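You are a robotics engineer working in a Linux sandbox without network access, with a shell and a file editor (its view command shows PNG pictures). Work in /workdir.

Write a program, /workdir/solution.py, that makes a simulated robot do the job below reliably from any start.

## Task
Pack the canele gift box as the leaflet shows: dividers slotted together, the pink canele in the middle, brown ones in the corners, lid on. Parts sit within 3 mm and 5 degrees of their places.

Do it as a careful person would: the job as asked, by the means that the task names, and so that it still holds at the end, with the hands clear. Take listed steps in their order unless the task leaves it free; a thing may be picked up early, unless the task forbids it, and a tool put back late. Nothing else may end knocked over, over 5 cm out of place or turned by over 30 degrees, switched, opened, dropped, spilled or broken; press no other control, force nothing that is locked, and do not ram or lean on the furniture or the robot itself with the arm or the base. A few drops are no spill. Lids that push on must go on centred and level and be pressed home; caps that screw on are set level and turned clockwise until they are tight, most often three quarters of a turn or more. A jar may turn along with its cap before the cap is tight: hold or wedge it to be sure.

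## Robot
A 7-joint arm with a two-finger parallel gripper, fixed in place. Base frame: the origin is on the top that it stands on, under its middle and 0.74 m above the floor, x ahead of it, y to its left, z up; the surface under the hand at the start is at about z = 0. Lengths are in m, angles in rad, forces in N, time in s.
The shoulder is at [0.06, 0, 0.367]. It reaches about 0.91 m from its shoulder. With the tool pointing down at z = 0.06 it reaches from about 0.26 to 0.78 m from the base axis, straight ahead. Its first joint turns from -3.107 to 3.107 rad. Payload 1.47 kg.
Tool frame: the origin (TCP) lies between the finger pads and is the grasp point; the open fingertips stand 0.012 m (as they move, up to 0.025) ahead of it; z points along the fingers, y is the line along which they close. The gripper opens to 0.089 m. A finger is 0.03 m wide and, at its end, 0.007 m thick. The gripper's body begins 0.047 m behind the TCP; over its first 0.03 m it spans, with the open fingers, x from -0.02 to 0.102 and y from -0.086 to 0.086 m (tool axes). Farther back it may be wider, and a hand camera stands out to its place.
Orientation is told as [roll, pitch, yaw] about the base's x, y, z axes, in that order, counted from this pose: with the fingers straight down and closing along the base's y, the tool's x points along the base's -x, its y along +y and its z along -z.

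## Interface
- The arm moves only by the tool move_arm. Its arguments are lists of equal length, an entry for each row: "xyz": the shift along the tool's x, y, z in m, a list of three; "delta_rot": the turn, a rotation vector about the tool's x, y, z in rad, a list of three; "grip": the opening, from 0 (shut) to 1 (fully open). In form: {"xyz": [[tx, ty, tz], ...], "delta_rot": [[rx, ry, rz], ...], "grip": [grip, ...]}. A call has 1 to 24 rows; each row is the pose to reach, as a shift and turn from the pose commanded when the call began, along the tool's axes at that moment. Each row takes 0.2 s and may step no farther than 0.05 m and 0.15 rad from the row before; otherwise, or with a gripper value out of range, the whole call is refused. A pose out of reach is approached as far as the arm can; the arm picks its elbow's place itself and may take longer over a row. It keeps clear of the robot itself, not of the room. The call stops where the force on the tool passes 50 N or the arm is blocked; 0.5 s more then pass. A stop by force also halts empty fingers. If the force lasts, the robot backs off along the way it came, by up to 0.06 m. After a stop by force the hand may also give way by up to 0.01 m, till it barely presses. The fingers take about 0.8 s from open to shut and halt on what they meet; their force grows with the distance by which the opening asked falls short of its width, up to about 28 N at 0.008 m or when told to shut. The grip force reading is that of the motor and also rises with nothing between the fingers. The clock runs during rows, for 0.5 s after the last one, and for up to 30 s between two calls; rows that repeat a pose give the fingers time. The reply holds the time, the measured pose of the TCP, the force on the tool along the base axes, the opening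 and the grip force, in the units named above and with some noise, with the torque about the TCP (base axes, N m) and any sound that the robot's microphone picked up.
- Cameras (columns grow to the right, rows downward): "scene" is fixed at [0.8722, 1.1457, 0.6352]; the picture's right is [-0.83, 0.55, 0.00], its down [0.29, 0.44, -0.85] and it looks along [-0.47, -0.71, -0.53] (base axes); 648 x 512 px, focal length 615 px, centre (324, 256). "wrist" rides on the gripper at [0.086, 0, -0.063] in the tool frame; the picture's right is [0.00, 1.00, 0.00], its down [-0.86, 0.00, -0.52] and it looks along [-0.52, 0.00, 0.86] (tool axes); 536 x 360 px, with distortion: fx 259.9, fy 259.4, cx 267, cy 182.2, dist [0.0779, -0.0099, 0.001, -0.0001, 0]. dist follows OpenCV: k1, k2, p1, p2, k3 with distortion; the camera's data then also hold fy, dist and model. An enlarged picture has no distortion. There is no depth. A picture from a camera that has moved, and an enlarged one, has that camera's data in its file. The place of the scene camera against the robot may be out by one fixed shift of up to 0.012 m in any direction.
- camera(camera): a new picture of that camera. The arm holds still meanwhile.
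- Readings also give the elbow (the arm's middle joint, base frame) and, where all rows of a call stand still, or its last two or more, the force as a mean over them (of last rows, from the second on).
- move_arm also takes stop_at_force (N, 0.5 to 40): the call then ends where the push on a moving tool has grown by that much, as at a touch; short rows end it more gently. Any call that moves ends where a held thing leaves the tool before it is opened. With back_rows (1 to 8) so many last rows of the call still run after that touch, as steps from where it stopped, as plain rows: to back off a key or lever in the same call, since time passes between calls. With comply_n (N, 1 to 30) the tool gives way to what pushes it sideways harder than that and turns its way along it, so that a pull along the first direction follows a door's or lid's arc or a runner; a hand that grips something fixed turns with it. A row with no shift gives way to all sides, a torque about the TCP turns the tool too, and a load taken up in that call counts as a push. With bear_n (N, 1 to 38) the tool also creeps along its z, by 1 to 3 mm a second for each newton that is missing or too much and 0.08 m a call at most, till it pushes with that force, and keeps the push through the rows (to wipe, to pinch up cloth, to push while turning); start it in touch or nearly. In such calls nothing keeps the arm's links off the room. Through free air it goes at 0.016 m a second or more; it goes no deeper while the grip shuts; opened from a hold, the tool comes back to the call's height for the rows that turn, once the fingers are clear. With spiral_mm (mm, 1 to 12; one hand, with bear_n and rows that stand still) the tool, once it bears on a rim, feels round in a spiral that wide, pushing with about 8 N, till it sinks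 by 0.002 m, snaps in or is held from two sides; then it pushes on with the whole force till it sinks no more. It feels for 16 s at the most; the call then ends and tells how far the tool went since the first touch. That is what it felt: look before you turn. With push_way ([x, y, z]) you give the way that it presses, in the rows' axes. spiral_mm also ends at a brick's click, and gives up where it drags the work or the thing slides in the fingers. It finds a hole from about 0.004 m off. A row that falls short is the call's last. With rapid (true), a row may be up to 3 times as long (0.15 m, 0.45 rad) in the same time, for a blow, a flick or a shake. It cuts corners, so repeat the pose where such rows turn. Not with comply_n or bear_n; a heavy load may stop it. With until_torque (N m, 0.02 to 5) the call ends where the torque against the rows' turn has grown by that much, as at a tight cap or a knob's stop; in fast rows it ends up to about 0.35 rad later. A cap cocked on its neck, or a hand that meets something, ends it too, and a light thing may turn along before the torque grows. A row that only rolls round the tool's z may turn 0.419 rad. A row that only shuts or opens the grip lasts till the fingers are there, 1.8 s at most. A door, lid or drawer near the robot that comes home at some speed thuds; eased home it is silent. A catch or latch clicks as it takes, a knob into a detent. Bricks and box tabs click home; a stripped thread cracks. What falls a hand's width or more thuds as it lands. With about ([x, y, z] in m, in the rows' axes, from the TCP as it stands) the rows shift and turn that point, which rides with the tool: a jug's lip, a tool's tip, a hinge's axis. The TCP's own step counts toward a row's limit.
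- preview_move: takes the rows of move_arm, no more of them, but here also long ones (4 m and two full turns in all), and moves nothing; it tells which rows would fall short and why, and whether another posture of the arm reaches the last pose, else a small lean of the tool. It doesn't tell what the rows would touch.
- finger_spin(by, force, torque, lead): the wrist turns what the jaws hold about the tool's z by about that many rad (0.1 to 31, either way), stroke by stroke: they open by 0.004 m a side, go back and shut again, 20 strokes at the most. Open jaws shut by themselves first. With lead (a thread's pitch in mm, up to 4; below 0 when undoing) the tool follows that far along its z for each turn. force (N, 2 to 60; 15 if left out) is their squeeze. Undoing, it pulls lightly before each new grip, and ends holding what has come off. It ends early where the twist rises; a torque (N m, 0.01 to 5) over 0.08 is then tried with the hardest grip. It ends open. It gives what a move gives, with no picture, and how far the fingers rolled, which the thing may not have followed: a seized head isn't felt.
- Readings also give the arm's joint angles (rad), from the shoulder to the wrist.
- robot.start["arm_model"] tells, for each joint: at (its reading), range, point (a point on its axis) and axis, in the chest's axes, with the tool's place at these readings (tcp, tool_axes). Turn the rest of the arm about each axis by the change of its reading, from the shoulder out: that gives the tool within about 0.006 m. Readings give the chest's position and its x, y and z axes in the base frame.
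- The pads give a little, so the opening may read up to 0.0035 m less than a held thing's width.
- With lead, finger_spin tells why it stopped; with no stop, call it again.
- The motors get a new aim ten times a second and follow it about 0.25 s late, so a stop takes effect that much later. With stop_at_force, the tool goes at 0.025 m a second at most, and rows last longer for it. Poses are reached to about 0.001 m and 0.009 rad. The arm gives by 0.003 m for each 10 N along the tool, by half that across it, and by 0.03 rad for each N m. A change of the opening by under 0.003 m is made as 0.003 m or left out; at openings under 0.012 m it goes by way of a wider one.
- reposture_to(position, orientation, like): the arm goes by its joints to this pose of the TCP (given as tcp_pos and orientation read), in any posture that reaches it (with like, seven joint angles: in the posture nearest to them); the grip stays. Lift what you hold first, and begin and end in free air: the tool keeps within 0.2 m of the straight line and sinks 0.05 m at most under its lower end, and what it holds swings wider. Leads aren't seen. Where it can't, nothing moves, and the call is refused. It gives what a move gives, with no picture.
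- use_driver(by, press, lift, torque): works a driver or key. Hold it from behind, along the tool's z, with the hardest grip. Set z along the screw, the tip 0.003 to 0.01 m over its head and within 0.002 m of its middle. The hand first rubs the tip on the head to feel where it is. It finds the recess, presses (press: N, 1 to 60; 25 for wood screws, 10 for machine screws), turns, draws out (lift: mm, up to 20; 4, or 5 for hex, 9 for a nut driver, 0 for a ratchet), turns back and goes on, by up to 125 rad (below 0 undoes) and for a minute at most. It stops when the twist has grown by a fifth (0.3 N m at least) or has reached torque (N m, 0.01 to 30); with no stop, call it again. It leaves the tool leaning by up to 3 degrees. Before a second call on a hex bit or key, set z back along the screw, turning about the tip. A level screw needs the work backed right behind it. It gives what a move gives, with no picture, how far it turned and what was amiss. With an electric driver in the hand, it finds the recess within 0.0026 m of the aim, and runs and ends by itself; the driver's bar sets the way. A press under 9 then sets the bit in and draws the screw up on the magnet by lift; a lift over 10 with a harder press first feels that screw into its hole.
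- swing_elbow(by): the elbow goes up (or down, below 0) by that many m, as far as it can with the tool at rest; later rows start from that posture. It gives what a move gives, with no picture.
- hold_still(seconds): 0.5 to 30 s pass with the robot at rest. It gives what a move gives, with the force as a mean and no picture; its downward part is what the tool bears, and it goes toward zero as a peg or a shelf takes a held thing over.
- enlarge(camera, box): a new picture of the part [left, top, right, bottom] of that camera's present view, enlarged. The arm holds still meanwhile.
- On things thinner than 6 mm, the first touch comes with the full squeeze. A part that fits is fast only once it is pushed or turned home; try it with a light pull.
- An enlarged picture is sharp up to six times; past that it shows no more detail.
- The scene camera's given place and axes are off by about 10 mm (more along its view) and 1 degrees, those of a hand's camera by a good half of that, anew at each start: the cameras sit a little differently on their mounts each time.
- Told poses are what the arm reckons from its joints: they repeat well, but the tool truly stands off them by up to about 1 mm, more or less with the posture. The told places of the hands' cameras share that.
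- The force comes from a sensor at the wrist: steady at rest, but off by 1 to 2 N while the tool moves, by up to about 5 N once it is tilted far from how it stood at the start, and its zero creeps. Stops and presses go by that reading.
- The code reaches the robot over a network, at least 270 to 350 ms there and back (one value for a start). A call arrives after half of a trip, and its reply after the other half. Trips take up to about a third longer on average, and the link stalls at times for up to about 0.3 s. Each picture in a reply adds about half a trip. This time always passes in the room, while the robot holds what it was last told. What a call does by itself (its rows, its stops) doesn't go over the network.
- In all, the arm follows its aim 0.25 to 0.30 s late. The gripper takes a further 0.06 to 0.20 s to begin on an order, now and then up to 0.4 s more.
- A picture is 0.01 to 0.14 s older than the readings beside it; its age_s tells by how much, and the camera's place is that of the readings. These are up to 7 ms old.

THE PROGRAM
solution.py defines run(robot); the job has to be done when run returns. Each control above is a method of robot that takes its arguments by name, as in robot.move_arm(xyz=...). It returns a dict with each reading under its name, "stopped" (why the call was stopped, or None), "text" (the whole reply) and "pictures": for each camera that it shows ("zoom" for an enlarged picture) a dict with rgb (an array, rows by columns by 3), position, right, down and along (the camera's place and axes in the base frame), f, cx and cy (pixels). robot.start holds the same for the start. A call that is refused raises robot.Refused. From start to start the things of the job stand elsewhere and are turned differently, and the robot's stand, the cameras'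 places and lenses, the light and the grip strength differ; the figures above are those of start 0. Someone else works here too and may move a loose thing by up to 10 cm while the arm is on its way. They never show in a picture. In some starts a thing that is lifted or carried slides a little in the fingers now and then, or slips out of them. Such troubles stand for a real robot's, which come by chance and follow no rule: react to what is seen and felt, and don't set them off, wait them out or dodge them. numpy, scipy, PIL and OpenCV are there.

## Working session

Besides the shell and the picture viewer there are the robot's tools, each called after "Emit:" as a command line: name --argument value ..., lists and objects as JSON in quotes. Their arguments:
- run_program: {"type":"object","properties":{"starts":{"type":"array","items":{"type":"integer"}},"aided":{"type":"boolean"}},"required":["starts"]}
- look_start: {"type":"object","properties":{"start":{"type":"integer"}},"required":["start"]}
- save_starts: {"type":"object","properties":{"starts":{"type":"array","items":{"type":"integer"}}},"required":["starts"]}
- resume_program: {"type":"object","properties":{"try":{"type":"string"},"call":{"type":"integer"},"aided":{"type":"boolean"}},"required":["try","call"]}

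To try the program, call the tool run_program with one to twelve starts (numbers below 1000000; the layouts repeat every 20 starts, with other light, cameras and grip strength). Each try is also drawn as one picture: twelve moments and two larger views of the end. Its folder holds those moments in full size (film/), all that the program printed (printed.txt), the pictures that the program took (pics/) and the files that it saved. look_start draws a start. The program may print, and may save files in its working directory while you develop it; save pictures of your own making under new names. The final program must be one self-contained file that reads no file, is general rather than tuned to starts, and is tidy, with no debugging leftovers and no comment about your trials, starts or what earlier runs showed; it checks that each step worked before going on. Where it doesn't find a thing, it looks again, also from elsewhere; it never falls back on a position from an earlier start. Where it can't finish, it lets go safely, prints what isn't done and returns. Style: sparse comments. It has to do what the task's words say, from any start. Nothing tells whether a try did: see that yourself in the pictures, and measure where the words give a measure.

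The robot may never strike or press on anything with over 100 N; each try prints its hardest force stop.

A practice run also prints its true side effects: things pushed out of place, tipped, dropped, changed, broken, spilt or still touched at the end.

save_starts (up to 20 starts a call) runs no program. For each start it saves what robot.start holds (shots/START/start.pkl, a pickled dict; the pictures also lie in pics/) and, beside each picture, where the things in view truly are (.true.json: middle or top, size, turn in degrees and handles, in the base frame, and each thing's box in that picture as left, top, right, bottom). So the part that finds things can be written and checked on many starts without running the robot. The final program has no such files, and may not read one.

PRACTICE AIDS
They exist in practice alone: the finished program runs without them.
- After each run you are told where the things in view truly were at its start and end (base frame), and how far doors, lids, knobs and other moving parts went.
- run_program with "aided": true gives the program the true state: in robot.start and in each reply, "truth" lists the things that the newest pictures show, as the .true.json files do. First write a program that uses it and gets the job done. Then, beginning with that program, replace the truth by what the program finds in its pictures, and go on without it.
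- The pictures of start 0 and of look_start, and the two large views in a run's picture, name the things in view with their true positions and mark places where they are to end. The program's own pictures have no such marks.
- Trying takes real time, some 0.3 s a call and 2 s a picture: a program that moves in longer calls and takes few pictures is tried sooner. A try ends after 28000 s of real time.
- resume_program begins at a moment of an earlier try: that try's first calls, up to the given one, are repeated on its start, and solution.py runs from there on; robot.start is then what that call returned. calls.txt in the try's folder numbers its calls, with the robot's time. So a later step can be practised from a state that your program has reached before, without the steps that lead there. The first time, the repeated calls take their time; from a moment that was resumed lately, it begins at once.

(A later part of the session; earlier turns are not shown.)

```bash
cd /workdir && grep -n "STEP\|TROUBLE" runs/012_start1/out.txt | tr '\n' ';' | cut -c1-900; echo; sed -n 1,52p runs/012_start1/out.txt | cut -c1-220
```

```text
1:STEP get_bearings;12:STEP pack_divider white;31:STEP pack_divider white;50:STEP pack_divider red;69:STEP pack_divider red;88:STEP pack_canele pink;107:TROUBLE pack_canele the fingers missed the canele call 106;110:STEP pack_canele pink;135:STEP pack_canele green;162:STEP pack_canele green;185:STEP pack_canele green;208:STEP pack_canele green;231:STEP pack_canele brown;254:STEP pack_canele brown;277:STEP pack_canele brown;304:STEP pack_canele brown;327:STEP pack_lid;329:TROUBLE pack_lid the lid is out of reach call 324;331:STEP pack_lid;333:TROUBLE pack_lid the hand fell short of its goal call 326;335:STEP pack_lid;337:TROUBLE pack_lid the hand fell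 short of its goal call 328;339:STEP pack_lid;341:TROUBLE pack_lid the hand fell short of its goal call 330;343:STEP pack_lid;345:TROUBLE pack_lid the hand fell short of its goal call 332;

STEP get_bearings
   1 move t1 [202.8 307.5 360.4] F[0.0, 0.2, 0.0] w88.8/88.8 g0.1 q3=0.10  
   2 repo t5 [341.3 405.2 364.9] F[-0.4, 0.9, 0.0] w88.8/-1.0 g0.1 q3=0.08  
   4 move t8 [410.2 398.2 335.4] F[-0.3, 0.6, 0.0] w88.8/88.8 g0.0 q3=0.01  
   6 move t13 [379.4 356.4 197.1] F[-0.2, 0.1, 0.1] w88.8/88.8 g0.1 q3=-0.23  
   7 move t15 [373.5 347.2 170. ] F[-0.2, -0.1, 0.0] w88.8/88.8 g0.1 q3=-0.28  
   9 move t19 [454.2 429.6 200.2] F[-0.1, 0.0, -0.1] w88.8/88.8 g0.1 q3=-0.01  
   11 move t24 [380.2 407.3 169.9] F[-0.1, 0.0, -0.2] w88.8/88.8 g0.1 q3=0.25  
   13 move t28 [435.7 406.3 110.5] F[-0.1, 0.2, -0.1] w88.8/88.8 g0.0 q3=-0.05  
   15 move t30 [427.5 336.1 110.6] F[-0.1, 0.2, -0.3] w88.8/88.8 g0.0 q3=-0.06  
  mount [ 1.  -2.7  0.9] [-5.8  1.4 -2.6] box [405.6 373.4 0.0 y-6.6 t0.0] leaflet [247.6 427.4 0.0 y0.9 t0.0] {'canele': array([0.402, 0.203, 0.01 ])}
STEP pack_divider white
   17 move t35 [390.5 528.6 246.5] F[-0.5, 1.2, 0.0] w88.8/88.8 g0.0 q3=0.19  
   19 move t39 [426.4 559.3  91.4] F[-0.3, 0.1, 0.0] w17.6/18.0 g0.1 q3=0.01  
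     fit#20 fetch_divider div-white [410.8 557.9 10.0 y5.8 t0.0] d[-2.   0.6  0. ] m1.00 n52 doubt0.21 err [0.8 0.9 0. ] tyaw -174.0 ttilt 0
   21 move t41 [414.9 558.1  66.5] F[-0.2, -0.2, -0.4] w17.6/18.0 g0.1 q3=0.01  
   22 move t43 [414.9 558.2  47.5] F[0.0, 0.0, -0.1] w17.6/18.0 g0.0 q3=0.01 touch5 
   23 move t44 [415.  558.2  47.6] F[-0.1, 0.0, 0.2] w2.8/0.0 g24.6 q3=0.01  
   24 move t46 [415.3 558.3  89.7] F[-0.2, 0.0, -0.1] w2.8/0.0 g24.8 q3=0.01  
   25 move t50 [381.2 400.6 104.1] F[-0.2, 0.0, 0.0] w2.8/0.0 g24.9 q3=0.25  
     fit#26 track_box box [405.7 373.4 0.0 y-6.5 t0.0] d[ 0.1 -0.   0. ] m1.00 n48 doubt0.09 err [0.7 0.4 0. ] tyaw 83.0 ttilt 0
     fit#27 divider_in_hand div-white [380.3 395.9 66.5 y83.7 t0.1] d[-0.5  0.3  0. ] m1.00 n19 doubt0.37 err [0.3 0.9 0.5] tyaw -96.0 ttilt 0
   28 move t53 [379.2 380.6  76.5] F[-0.2, 0.0, -0.1] w2.8/0.0 g24.5 q3=0.23  
   29 move t54 [379.1 380.7  78.7] F[-0.2, 0.1, -0.2] w2.8/0.0 g24.6 q3=0.23  
   30 move t59 [379.7 381.6  43.7] F[-0.1, 0.0, 0.3] w2.8/0.0 g25.0 q3=0.20 touch5 ("stopped in row 20: the force on the tool changed by as much as was asked; the commanded pose now lies on the row's line, as far along a
   31 move t61 [379.7 381.5  43.7] F[-0.1, -0.1, 0.0] w12.8/13.0 g0.0 q3=0.20  
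   32 move t62 [378.9 380.5  99.7] F[-0.2, 0.4, -0.1] w12.8/13.0 g0.1 q3=0.26  
   33 move t66 [347.2 380.8 191.2] F[0.5, -0.3, -0.6] w88.8/88.8 g0.1 q3=-0.15  
     fit#34 track_box box [406.1 373.7 0.0 y-6.7 t0.0] d[0.4 0.3 0. ] m1.00 n52 doubt0.07 err [ 0.1  0.7 -0. ] tyaw 83.0 ttilt 0
     fit#34 divider_sits div-white [379.4 376.9 6.0 y83.3 t0.0] d[ 0.  -0.7  0. ] m1.00 n52 doubt0.30 err [ 0.4  0.9 -0. ] tyaw -97.0 ttilt 0
STEP pack_divider white
   35 move t69 [381.2 510.9 251.5] F[-0.2, 1.2, -0.1] w88.8/88.8 g0.0 q3=0.19  
   37 move t73 [429.9 526.2  91. ] F[-0.1, 0.1, 0.0] w18.0/18.0 g0.0 q3=-0.02  
     fit#38 fetch_divider div-white [414.1 523.6 10.0 y5.9 t0.0] d[-1.8 -0.7  0. ] m1.00 n52 doubt0.21 err [0.1 0.6 0. ] tyaw -174.0 ttilt 0
   39 move t75 [418.8 524.7  67.8] F[-0.2, 0.0, -0.1] w18.0/18.0 g0.0 q3=-0.01  
   40 move t78 [418.5 523.9  47.6] F[-0.2, 0.0, 0.2] w17.6/18.0 g0.0 q3=-0.01 touch5 
   41 move t80 [417.9 524.5  47.8] F[-0.5, -0.3, 2.1] w2.8/0.0 g25.0 q3=-0.02  
   42 move t82 [417.4 523.9  89.3] F[0.0, 0.1, 0.1] w2.8/0.0 g25.0 q3=-0.02  
   43 move t86 [435.  394.6 103.8] F[0.0, 0.3, 0.1] w2.8/0.0 g25.6 q3=0.26  
     fit#44 track_box box [405.9 373.6 0.0 y-6.7 t0.0] d[-0.2 -0.1  0. ] m1.00 n47 doubt0.08 err [-0.1  0.6  0. ] tyaw 83.0 ttilt 0
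     fit#45 divider_in_hand div-white [434.4 390.5 66.0 y82.9 t0.1] d[-0.3  0.6  0. ] m1.00 n21 doubt0.29 err [0.4 0.5 0. ] tyaw -97.0 ttilt 0
   46 move t89 [433.1 373.9  76.2] F[-0.2, 0.2, 0.0] w2.8/0.0 g25.2 q3=0.24  
   47 move t90 [432.8 374.4  78.7] F[-0.3, 0.1, -0.1] w2.8/0.0 g25.0 q3=0.24  
   48 move t95 [433.8 374.8  43.6] F[-0.2, 0.2, 0.3] w2.8/0.0 g24.3 q3=0.21 touch5 ("stopped in row 19: the force on the tool changed by as much as was asked; the commanded pose now lies on the row's line, as far along a
   49 move t97 [433.8 374.8  43.6] F[-0.3, 0.1, 0.0] w12.8/13.0 g0.0 q3=0.21  
   50 move t98 [433.2 374.3 100.4] F[-0.2, 0.2, 0.1] w12.8/13.0 g0.0 q3=0.26  
   51 move t102 [346.8 381.  191.6] F[0.3, -0.4, -0.2] w88.8/88.8 g0.0 q3=-0.16  
     fit#52 track_box box [406.5 373.8 0.0 y-6.5 t0.0] d[0.6 0.2 0. ] m1.00 n52 doubt0.07 err [0.5 0.8 0. ] tyaw 84.0 ttilt 0
     fit#52 divider_sits div-white [433.8 370.8 6.0 y83.4 t0.0] d[ 0.1 -0.   0. ] m0.71 n37 doubt0.30 err [0.8 0.8 0. ] tyaw -97.0 ttilt 0
STEP pack_divider red
   53 move t105 [390.1 489.  254. ] F[-0.2, 1.1, -0.1] w88.8/88.8 g0.1 q3=0.14  
   55 move t110 [419.8 625.5  93.3] F[-0.1, 0.2, 0.1] w18.0/18.0 g0.0 q3=-0.03  
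```

```bash
cd /workdir && awk '/STEP pack_canele pink/{c++} c>=1' runs/012_start1/out.txt | head -100 | cut -c1-200; awk '/STEP pack_lid/{c++} c>=1' runs/012_start1/out.txt | head -12 | cut -c1-330
```

```text
STEP pack_canele pink
   89 move t170 [364.5 207.1 255.3] F[0.4, -0.1, -0.6] w88.8/88.8 g0.0 q3=-0.57  
   91 move t173 [475.1 207.1  95.1] F[-0.3, 0.0, 0.2] w43.2/43.0 g0.1 q3=-0.52  
     fit#92 fetch_canele can-pink [475.4 205.3 10.7 y0.0 t0.0] d[-0.2 -4.1  0.7] m0.97 n37 doubt0.39 err [0.4 0.3 0.2] tyaw -134.0 ttilt 0
     fit#92 fetch_canele can-pink [475.0 205.4 10.0 y0.0 t0.0] d[-0.5  0.1  0. ] m1.00 n38 doubt0.17 err [-0.   0.4 -0.5] tyaw -134.0 ttilt 0
   93 move t175 [475.2 205.6  77.4] F[-0.1, 0.1, 0.2] w43.2/43.0 g0.0 q3=-0.47  
   94 move t178 [475.3 205.4  61.4] F[-0.3, 0.2, 0.0] w43.2/43.0 g0.0 q3=-0.44 touch3 
   95 move t179 [475.2 205.4  61.3] F[-0.5, 0.1, 0.5] w30.8/32.0 g20.5 q3=-0.44  
   96 move t180 [475.2 205.4  61.2] F[-0.2, 0.1, 0.1] w38.8/39.0 g0.1 q3=-0.44  
   97 move t182 [475.2 205.5  61.2] F[-0.2, 0.2, 0.1] w34.0/34.0 g0.1 q3=-0.44  
   98 move t183 [475.2 205.5  61.2] F[-0.2, 0.1, 0.0] w38.0/37.5 g0.0 q3=-0.44  
   99 move t185 [475.2 205.5  61.1] F[-0.2, 0.3, 0.2] w32.8/32.5 g0.0 q3=-0.44  
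   100 move t187 [475.2 205.5  61.1] F[-0.3, 0.3, 0.1] w36.0/36.0 g0.0 q3=-0.43  
   101 move t188 [475.2 205.5  61.1] F[-0.3, 0.2, 0.2] w31.2/31.0 g1.4 q3=-0.43  
   102 move t190 [475.2 205.5  61. ] F[-0.3, 0.2, 0.1] w35.2/34.9 g0.2 q3=-0.43  
   103 move t191 [475.2 205.5  61.1] F[-0.4, 0.2, 0.5] w30.0/29.9 g14.9 q3=-0.43  
   104 move t193 [475.2 205.5  61.1] F[-0.3, 0.3, 0.1] w36.8/36.9 g0.1 q3=-0.43  
   105 move t194 [475.2 205.5  61. ] F[-0.3, 0.2, 0.2] w31.6/31.9 g0.1 q3=-0.43  
   106 move t196 [475.2 205.5  61. ] F[-0.2, 0.2, 0.2] w35.6/35.4 g0.0 q3=-0.43  
TROUBLE pack_canele the fingers missed the canele call 106
   107 move t197 [475.2 205.5  60.9] F[-0.4, 0.2, 0.1] w47.6/47.6 g0.1 q3=-0.43  
   108 move t199 [474.1 204.7 120.3] F[0.0, 0.2, 0.1] w47.6/47.6 g0.0 q3=-0.56  
STEP pack_canele pink
   109 move t200 [439.6 211.8 255.7] F[0.5, 0.0, -0.3] w88.8/88.8 g0.0 q3=-0.80  
   111 move t203 [474.7 205.5  94.8] F[-0.4, 0.2, 0.2] w43.2/43.0 g0.0 q3=-0.54  
     fit#112 fetch_canele can-pink [468.5 206.2 2.2 y0.0 t0.0] d[-3.2 -1.2 -7.8] m0.87 n33 doubt0.58 err [-6.5  1.2 -8.3] tyaw -134.0 ttilt 0
     fit#112 fetch_canele can-pink [466.4 206.4 0.0 y0.0 t0.0] d[-2.1  0.2  0. ] m0.79 n30 doubt0.24 err [ -8.6   1.4 -10.5] tyaw -134.0 ttilt 0
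   113 move t205 [466.1 205.9  66.5] F[-0.1, 0.4, 0.1] w43.2/43.0 g0.0 q3=-0.47  
   114 move t208 [466.8 206.7  50.7] F[0.1, 0.1, 0.1] w43.2/43.0 g0.1 q3=-0.43 touch3 
   115 move t210 [466.7 206.7  50.7] F[-0.1, 0.1, 0.0] w32.4/32.0 g0.1 q3=-0.43  
   116 move t211 [466.7 206.7  50.7] F[-0.1, 0.0, 0.1] w35.2/35.5 g0.1 q3=-0.43  
   117 move t213 [466.8 206.7  50.7] F[-0.1, 0.1, 0.1] w31.2/30.5 g1.0 q3=-0.43  
   118 move t214 [466.8 206.7  50.7] F[-0.2, 0.1, 0.1] w34.0/34.2 g0.1 q3=-0.43  
   119 move t216 [466.8 206.7  50.7] F[-0.1, 0.1, 0.2] w30.4/29.2 g3.2 q3=-0.43  
   120 move t218 [466.4 206.  110.6] F[0.0, 0.2, -0.1] w30.4/29.2 g3.7 q3=-0.59  
   121 move t221 [407.  373.9 111.8] F[0.0, 0.2, -0.1] w30.4/29.2 g3.7 q3=-0.52  
     fit#122 track_box box [406.4 373.7 0.0 y-6.3 t0.0] d[-0.3 -0.3  0. ] m0.94 n48 doubt0.08 err [ 0.4 -0.3  0. ] tyaw 84.0 ttilt 0
     fit#123 canele_in_hand can-pink [409.2 374.2 66.2 y-0.0 t1.1] d[2.5 0.4 5.1] m0.61 n11 doubt0.79 err [-5.9  0.8 -5.3] tyaw -134.0 ttilt 0
   124 move t224 [406.6 373.4  88.4] F[-0.1, 0.2, -0.2] w30.4/29.2 g3.4 q3=-0.47  
   125 move t227 [407.  374.   61.5] F[-0.5, 0.1, 0.7] w30.4/29.2 g3.9 q3=-0.43 touch3 
   126 move t228 [406.7 373.6  57.2] F[-0.1, 0.3, 0.3] w30.4/29.2 g3.6 q3=-0.42  
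   127 move t230 [406.7 373.5  57.1] F[0.1, 0.1, 0.2] w41.2/41.0 g0.0 q3=-0.42  
   128 move t232 [406.6 373.   74.5] F[-0.3, 0.2, 0.0] w41.2/41.0 g0.0 q3=-0.45  
   129 move t233 [406.5 373.2 100. ] F[0.0, 0.3, -0.2] w41.2/41.0 g0.0 q3=-0.48  
   130 move t234 [348.1 379.9 191.4] F[0.7, -0.5, -0.7] w88.4/88.8 g0.0 q3=-1.04  
     fit#131 track_box box [411.1 372.7 0.0 y-6.7 t0.0] d[ 4.8 -0.5  0. ] m1.00 n52 doubt0.07 err [0.1 0.7 0. ] tyaw 83.0 ttilt 0
     fit#131 canele_in_cell can-pink [406.9 371.4 6.0 y-6.7 t0.0] d[-4.  -1.8  0. ] m0.42 n10 doubt0.38 err [ 2.9 -0.6  1.5] tyaw -93.0 ttilt 94
STEP pack_canele green
   132 move t237 [438.5 209.3 256.1] F[0.2, -0.1, -0.5] w88.4/88.8 g0.1 q3=-1.23  
   134 move t240 [405.4 206.4  94.2] F[-0.2, 0.2, -0.1] w43.6/43.0 g0.1 q3=-2.13  
     fit#135 fetch_canele can-green [401.1 205.3 11.1 y0.0 t0.0] d[-0.6 -2.1  1.1] m0.97 n37 doubt0.43 err [1.1 0.3 0.6] tyaw 175.0 ttilt 0
     fit#135 fetch_canele can-green [400.2 205.4 10.0 y0.0 t0.0] d[-0.8  0.1  0. ] m1.00 n38 doubt0.19 err [ 0.2  0.4 -0.5] tyaw 175.0 ttilt 0
   136 move t241 [400.3 205.4  77. ] F[0.1, 0.1, 0.1] w43.6/43.0 g0.0 q3=-2.20  
   137 move t244 [400.4 205.8  60.6] F[0.1, 0.1, 0.2] w43.6/43.0 g0.1 q3=-2.27 touch3 
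   138 move t246 [400.3 205.7  60.6] F[0.1, 0.0, 0.7] w32.0/32.0 g14.0 q3=-2.26  
   139 move t247 [400.2 205.8  60.5] F[0.1, 0.1, 0.2] w38.4/39.0 g0.2 q3=-2.27  
   140 move t248 [400.2 205.8  60.5] F[0.0, 0.2, 0.3] w34.4/34.0 g0.0 q3=-2.27  
   141 move t250 [400.2 205.8  60.4] F[0.1, 0.2, 0.1] w37.6/37.5 g0.0 q3=-2.27  
   142 move t252 [400.2 205.8  60.5] F[0.1, 0.2, 0.2] w33.2/32.5 g1.6 q3=-2.27  
   143 move t253 [400.2 205.8  60.4] F[0.2, 0.3, 0.2] w36.0/36.5 g0.1 q3=-2.27  
   144 move t255 [400.2 205.8  60.4] F[-0.1, 0.1, 0.2] w32.8/31.5 g3.4 q3=-2.27  
   145 move t257 [400.4 205.5 110.6] F[-0.1, 0.3, -0.2] w32.8/31.5 g3.6 q3=-2.05  
   146 move t260 [417.6 427.5 111.2] F[0.0, 0.0, -0.1] w32.8/31.5 g3.6 q3=-1.92  
     fit#147 track_box box [411.2 372.4 0.0 y-6.6 t0.0] d[ 0.2 -0.3  0. ] m0.92 n46 doubt0.10 err [0.2 0.4 0. ] tyaw 83.0 ttilt 0
     fit#148 canele_in_hand can-green [416.8 427.8 58.4 y0.0 t2.7] d[-0.7  0.3 -2.4] m0.78 n18 doubt0.55 err [-0.8 -0.  -2.1] tyaw 175.0 ttilt 0
   149 move t263 [417.9 427.3  88. ] F[0.1, 0.1, 0.0] w32.8/31.5 g3.7 q3=-1.92  
   150 move t266 [417.4 426.9  60.5] F[-0.2, 0.0, -0.2] w32.8/31.5 g3.4 q3=-1.92 touch3 
   151 move t268 [417.6 427.   56.8] F[0.0, 0.3, -0.1] w32.8/31.5 g4.0 q3=-1.93  
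   152 move t270 [417.6 426.9  56.6] F[0.0, 0.4, 0.1] w41.2/41.0 g0.1 q3=-1.93  
   153 move t271 [417.1 426.8  75.2] F[0.2, 0.2, 0.1] w41.2/41.0 g0.1 q3=-1.90  
   154 move t273 [417.3 426.8 100.1] F[-0.1, 0.2, -0.1] w41.2/41.0 g0.0 q3=-1.86  
   155 move t274 [353.3 378.1 191.1] F[0.7, -0.2, -0.6] w88.8/88.8 g0.2 q3=-1.64  
     fit#156 track_box box [411.4 372.9 0.0 y-6.8 t0.0] d[0.1 0.5 0. ] m1.00 n52 doubt0.08 err [0.4 0.9 0. ] tyaw 83.0 ttilt 0
     fit#156 canele_in_cell can-green [418.8 428.5 6.0 y-6.8 t0.0] d[0.8 1.1 0. ] m0.92 n33 doubt0.23 err [ 1.8  1.5 -0.5] tyaw 175.0 ttilt 0
STEP pack_canele green
   157 move t277 [369.1 209.7 255.9] F[0.7, -0.4, -0.3] w88.8/88.8 g0.2 q3=-1.17  
   159 move t280 [399.4 127.1  94.4] F[0.0, 0.2, 0.0] w43.2/43.0 g0.0 q3=-1.72  
     fit#160 fetch_canele can-green [401.0 129.9 11.2 y0.0 t0.0] d[ 5.3 -1.5  1.2] m0.92 n35 doubt0.43 err [ 1.  -0.1  0.7] tyaw 158.0 ttilt 0
     fit#160 fetch_canele can-green [400.1 130.1 10.0 y0.0 t0.0] d[-0.9  0.2  0. ] m0.97 n37 doubt0.20 err [ 0.1  0.1 -0.5] tyaw 158.0 ttilt 0
   161 move t281 [399.9 130.7  76.6] F[-0.1, 0.3, 0.1] w43.2/43.0 g0.0 q3=-1.78  
   162 move t284 [400.2 130.6  60.4] F[0.2, 0.4, 0.1] w43.2/43.0 g0.0 q3=-1.83 touch3 
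   163 move t286 [400.2 130.6  60.5] F[0.2, 0.4, 0.0] w32.8/32.0 g1.3 q3=-1.83  
   164 move t288 [400.2 130.6  60.4] F[0.1, 0.3, 0.0] w35.6/35.9 g0.1 q3=-1.83  
   165 move t289 [400.2 130.6  60.5] F[0.2, 0.5, 0.1] w32.0/30.9 g3.0 q3=-1.83  
   166 move t291 [399.6 130.3 110.4] F[0.0, 0.3, -0.3] w32.0/30.9 g2.8 q3=-1.67  
   167 move t295 [465.7 366.7 111.4] F[-0.2, 0.2, -0.3] w32.0/30.9 g2.9 q3=-1.76  
     fit#168 track_box box [411.5 372.5 0.0 y-6.7 t0.0] d[ 0.2 -0.4  0. ] m1.00 n43 doubt0.14 err [ 0.5  0.5 -0. ] tyaw 83.0 ttilt 0
     fit#169 canele_in_hand can-green [464.4 367.0 58.5 y0.0 t4.2] d[-1.3  0.2 -2.4] m0.83 n20 doubt0.55 err [-0.5 -1.3 -2.1] tyaw 158.0 ttilt 0
   170 move t297 [466.  366.4  87.5] F[0.2, 0.4, -0.1] w32.0/30.9 g3.3 q3=-1.81  
   171 move t300 [466.1 366.4  60.2] F[-0.2, 0.4, -0.3] w32.0/30.9 g3.4 q3=-1.85 touch3 
   172 move t302 [465.9 366.3  56.9] F[0.2, 0.3, -0.1] w32.0/30.9 g2.9 q3=-1.86  
   173 move t304 [466.  366.   56.7] F[0.0, 0.4, -0.1] w40.8/41.0 g0.1 q3=-1.86  
   174 move t305 [465.6 365.8  74.7] F[0.2, 0.3, -0.2] w40.8/41.0 g0.0 q3=-1.83  
   175 move t307 [466.2 365.8  99.8] F[0.2, 0.4, -0.2] w40.8/41.0 g0.2 q3=-1.78  
   176 move t308 [352.4 378.6 191.5] F[0.4, -0.1, -0.6] w88.8/88.8 g0.0 q3=-1.58  
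     fit#177 track_box box [411.3 372.8 0.0 y-6.8 t0.0] d[-0.3  0.2  0. ] m1.00 n52 doubt0.08 err [0.3 0.8 0. ] tyaw 83.0 ttilt 0
     fit#177 canele_in_cell can-green [468.2 366.7 6.0 y-6.8 t0.0] d[2.3 0.6 0. ] m0.83 n30 doubt0.25 err [ 2.2  0.7 -0.5] tyaw 159.0 ttilt 0
STEP pack_canele green
   178 move t311 [364.1 131.3 256.4] F[0.6, -0.2, -0.2] w88.8/88.8 g0.1 q3=-1.08  
   180 move t314 [476.3 131.7  94.4] F[0.2, 0.3, 0.1] w43.2/43.0 g0.1 q3=-1.70  
STEP pack_lid
   308 move t528 [394.9 526.5 245.9] F[-0.1, 2.1, -0.1] w88.8/88.8 g0.0 q3=-1.42  
TROUBLE pack_lid the lid is out of reach call 324
   325 move t538 [394.1 526.8 246.6] F[0.0, 2.0, -0.1] w88.8/88.8 g0.0 q3=-1.42  
STEP pack_lid
   326 move t539 [385.7 543.7 241.7] F[-0.3, 2.1, 0.0] w88.8/88.8 g0.1 q3=-1.56  (None, ['out of reach, approached as far as the arm can: row 1 (row 1: joint 1 at its end (1 is at the shoulder); short by 0.013 m and 0.035 rad)'])
TROUBLE pack_lid the hand fell short of its goal call 326
   327 move t540 [386.4 543.7 242. ] F[0.0, 1.9, -0.3] w88.8/88.8 g0.1 q3=-1.55  
STEP pack_lid
   328 move t541 [386.6 544.5 241.8] F[-0.2, 2.1, -0.2] w88.8/88.8 g0.1 q3=-1.55  (None, ['out of reach, approached as far as the arm can: row 1 (row 1: joint 1 at its end (1 is at the shoulder); short by 0.036 m and 0.087 rad)'])
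TROUBLE pack_lid the hand fell short of its goal call 328
   329 move t542 [386.6 544.5 241.5] F[-0.1, 2.2, -0.2] w88.8/88.8 g0.0 q3=-1.55  
```

```bash
cd /workdir && awk '/STEP pack_canele/{printf "\n%s: ",$3; on=0} /touch3/{on++; next} on==1&&/move/{for(i=1;i<=NF;i++) if($i~/^w[0-9]/) printf "%s %s | ",$i,$(i+1)}' runs/012_start1/out.txt | cut -c1-330; echo; grep -A1 "canele\|  w \|lifted" runs/009_start1/printed.txt | sed 's/\[[^]]*\] \[[^]]*\] F \[[^]]*\]//' | cut -c1-90 | grep -v "^--" | head -40; grep "^30 \|   30 move" runs/012_start1/out.txt
```

```text
pink: w30.8/32.0 g20.5 | w38.8/39.0 g0.1 | w34.0/34.0 g0.1 | w38.0/37.5 g0.0 | w32.8/32.5 g0.0 | w36.0/36.0 g0.0 | w31.2/31.0 g1.4 | w35.2/34.9 g0.2 | w30.0/29.9 g14.9 | w36.8/36.9 g0.1 | w31.6/31.9 g0.1 | w35.6/35.4 g0.0 | w47.6/47.6 g0.1 | w47.6/47.6 g0.0 | 
pink: w32.4/32.0 g0.1 | w35.2/35.5 g0.1 | w31.2/30.5 g1.0 | w34.0/34.2 g0.1 | w30.4/29.2 g3.2 | w30.4/29.2 g3.7 | w30.4/29.2 g3.7 | w30.4/29.2 g3.4 | 
green: w32.0/32.0 g14.0 | w38.4/39.0 g0.2 | w34.4/34.0 g0.0 | w37.6/37.5 g0.0 | w33.2/32.5 g1.6 | w36.0/36.5 g0.1 | w32.8/31.5 g3.4 | w32.8/31.5 g3.6 | w32.8/31.5 g3.6 | w32.8/31.5 g3.7 | 
green: w32.8/32.0 g1.3 | w35.6/35.9 g0.1 | w32.0/30.9 g3.0 | w32.0/30.9 g2.8 | w32.0/30.9 g2.9 | w32.0/30.9 g3.3 | 
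green: w32.8/32.0 g0.9 | w35.6/35.7 g0.0 | w32.4/30.7 g4.3 | w32.4/30.7 g3.5 | w32.4/30.7 g3.3 | w32.4/30.7 g4.1 | 
green: w32.8/32.0 g1.2 | w35.6/35.8 g0.0 | w32.0/30.8 g3.4 | w32.0/30.8 g3.8 | w32.0/30.8 g3.6 | w32.0/30.8 g3.1 | 
brown: w32.8/32.0 g1.3 | w35.6/35.9 g0.0 | w32.0/30.9 g3.7 | w32.4/30.9 g4.4 | w32.4/30.9 g3.9 | w32.4/30.9 g4.2 | 
brown: w32.8/32.0 g1.8 | w35.6/36.1 g0.1 | w32.4/31.1 g3.5 | w32.4/31.1 g3.7 | w32.4/31.1 g3.4 | w32.4/31.1 g3.5 | 
brown: w32.0/32.0 g18.7 | w38.4/39.0 g0.0 | w33.6/34.0 g0.0 | w37.6/37.5 g0.1 | w32.4/32.5 g0.1 | w35.6/36.0 g0.1 | w32.0/31.0 g2.7 | w32.0/31.0 g2.4 | w32.0/31.0 g2.6 | w32.0/31.0 g2.0 | 
brown: w32.8/32.0 g1.3 | w35.6/35.9 g0.1 | w32.4/30.9 g3.7 | w32.4/30.9 g3.2 | w32.4/30.9 g3.5 | w32.4/30.9 g3.2 | 

berry canele[0.4755 0.2055] 44.4  w 0.0488 0.1 None 
  w 0.039 46.0  w 0.0388 0.1 None ['mean force: [-0.32, -0.01, 0.02]']
  w 0.036 47.7  w 0.036 0.1 None ['mean force: [-0.35, -0.02, 0.01]']
  w 0.033 49.6  w 0.0332 0.2 None ['mean force: [-0.33, -0.05, 0.04]']
  w 0.030 50.9  w 0.0316 5.9 None ['mean force: [-0.35, -0.05, 0.18]']
  lifted 53.1  w 0.0316 5.5 None ['mean force: [-0.11, 0.0, -0.23]']
  down 56.1  w 0.0316 5.7 stopped in row 6: the force on the tool changed by as much as wa
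matcha canele[0.4755 0.1305] 62.8  w 0.0492 0.2 None 
  w 0.037 64.2  w 0.0372 0.1 None ['mean force: [-0.19, 0.12, 0.16]']
  w 0.034 66.1  w 0.034 0.4 None ['mean force: [-0.17, 0.1, 0.23]']
  w 0.031 67.5  w 0.0328 6.0 None ['mean force: [-0.21, 0.11, 0.41]']
  w 0.028 68.8  w 0.032 13.8 None ['mean force: [-0.2, 0.13, 0.45]']
  lifted 71.0  w 0.032 13.8 None ['mean force: [-0.15, -0.07, -0.25]']
  down 74.0  w 0.032 13.5 stopped in row 6: the force on the tool changed by as much as wa
matcha canele[0.4005 0.2055] 80.8  w 0.0492 0.0 None 
  w 0.038 82.4  w 0.038 0.0 None ['mean force: [-0.04, 0.06, 0.02]']
  w 0.035 84.1  w 0.0352 0.1 None ['mean force: [-0.02, 0.07, 0.03]']
  w 0.032 85.8  w 0.032 0.0 None ['mean force: [-0.03, 0.07, 0.03]']
  lifted 88.0  w 0.032 0.0 None ['mean force: [-0.23, -0.19, 0.04]']
  down 90.5  w 0.032 0.1 None 
matcha canele[0.4005 0.1305] 97.3  w 0.0492 0.1 None 
  w 0.000 98.9  w 0.0288 27.9 None ['mean force: [-0.25, 0.14, 0.43]']
  lifted 101.1  w 0.0276 27.8 None ['mean force: [-0.32, 0.12, -0.22]']
  down 104.0  w 0.0276 28.2 stopped in row 5: the force on the tool changed by as much as 
   30 move t59 [379.7 381.6  43.7] F[-0.1, 0.0, 0.3] w2.8/0.0 g25.0 q3=0.20 touch5 ("stopped in row 20: the force on the tool changed by as much as was asked; the commanded pose now lies on the row's line, as far along as the tool got", ["stopped in row 20: the force on the tool changed by as much as was asked; the commanded pose now lies on the row's line, as far along as the tool got"])
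```

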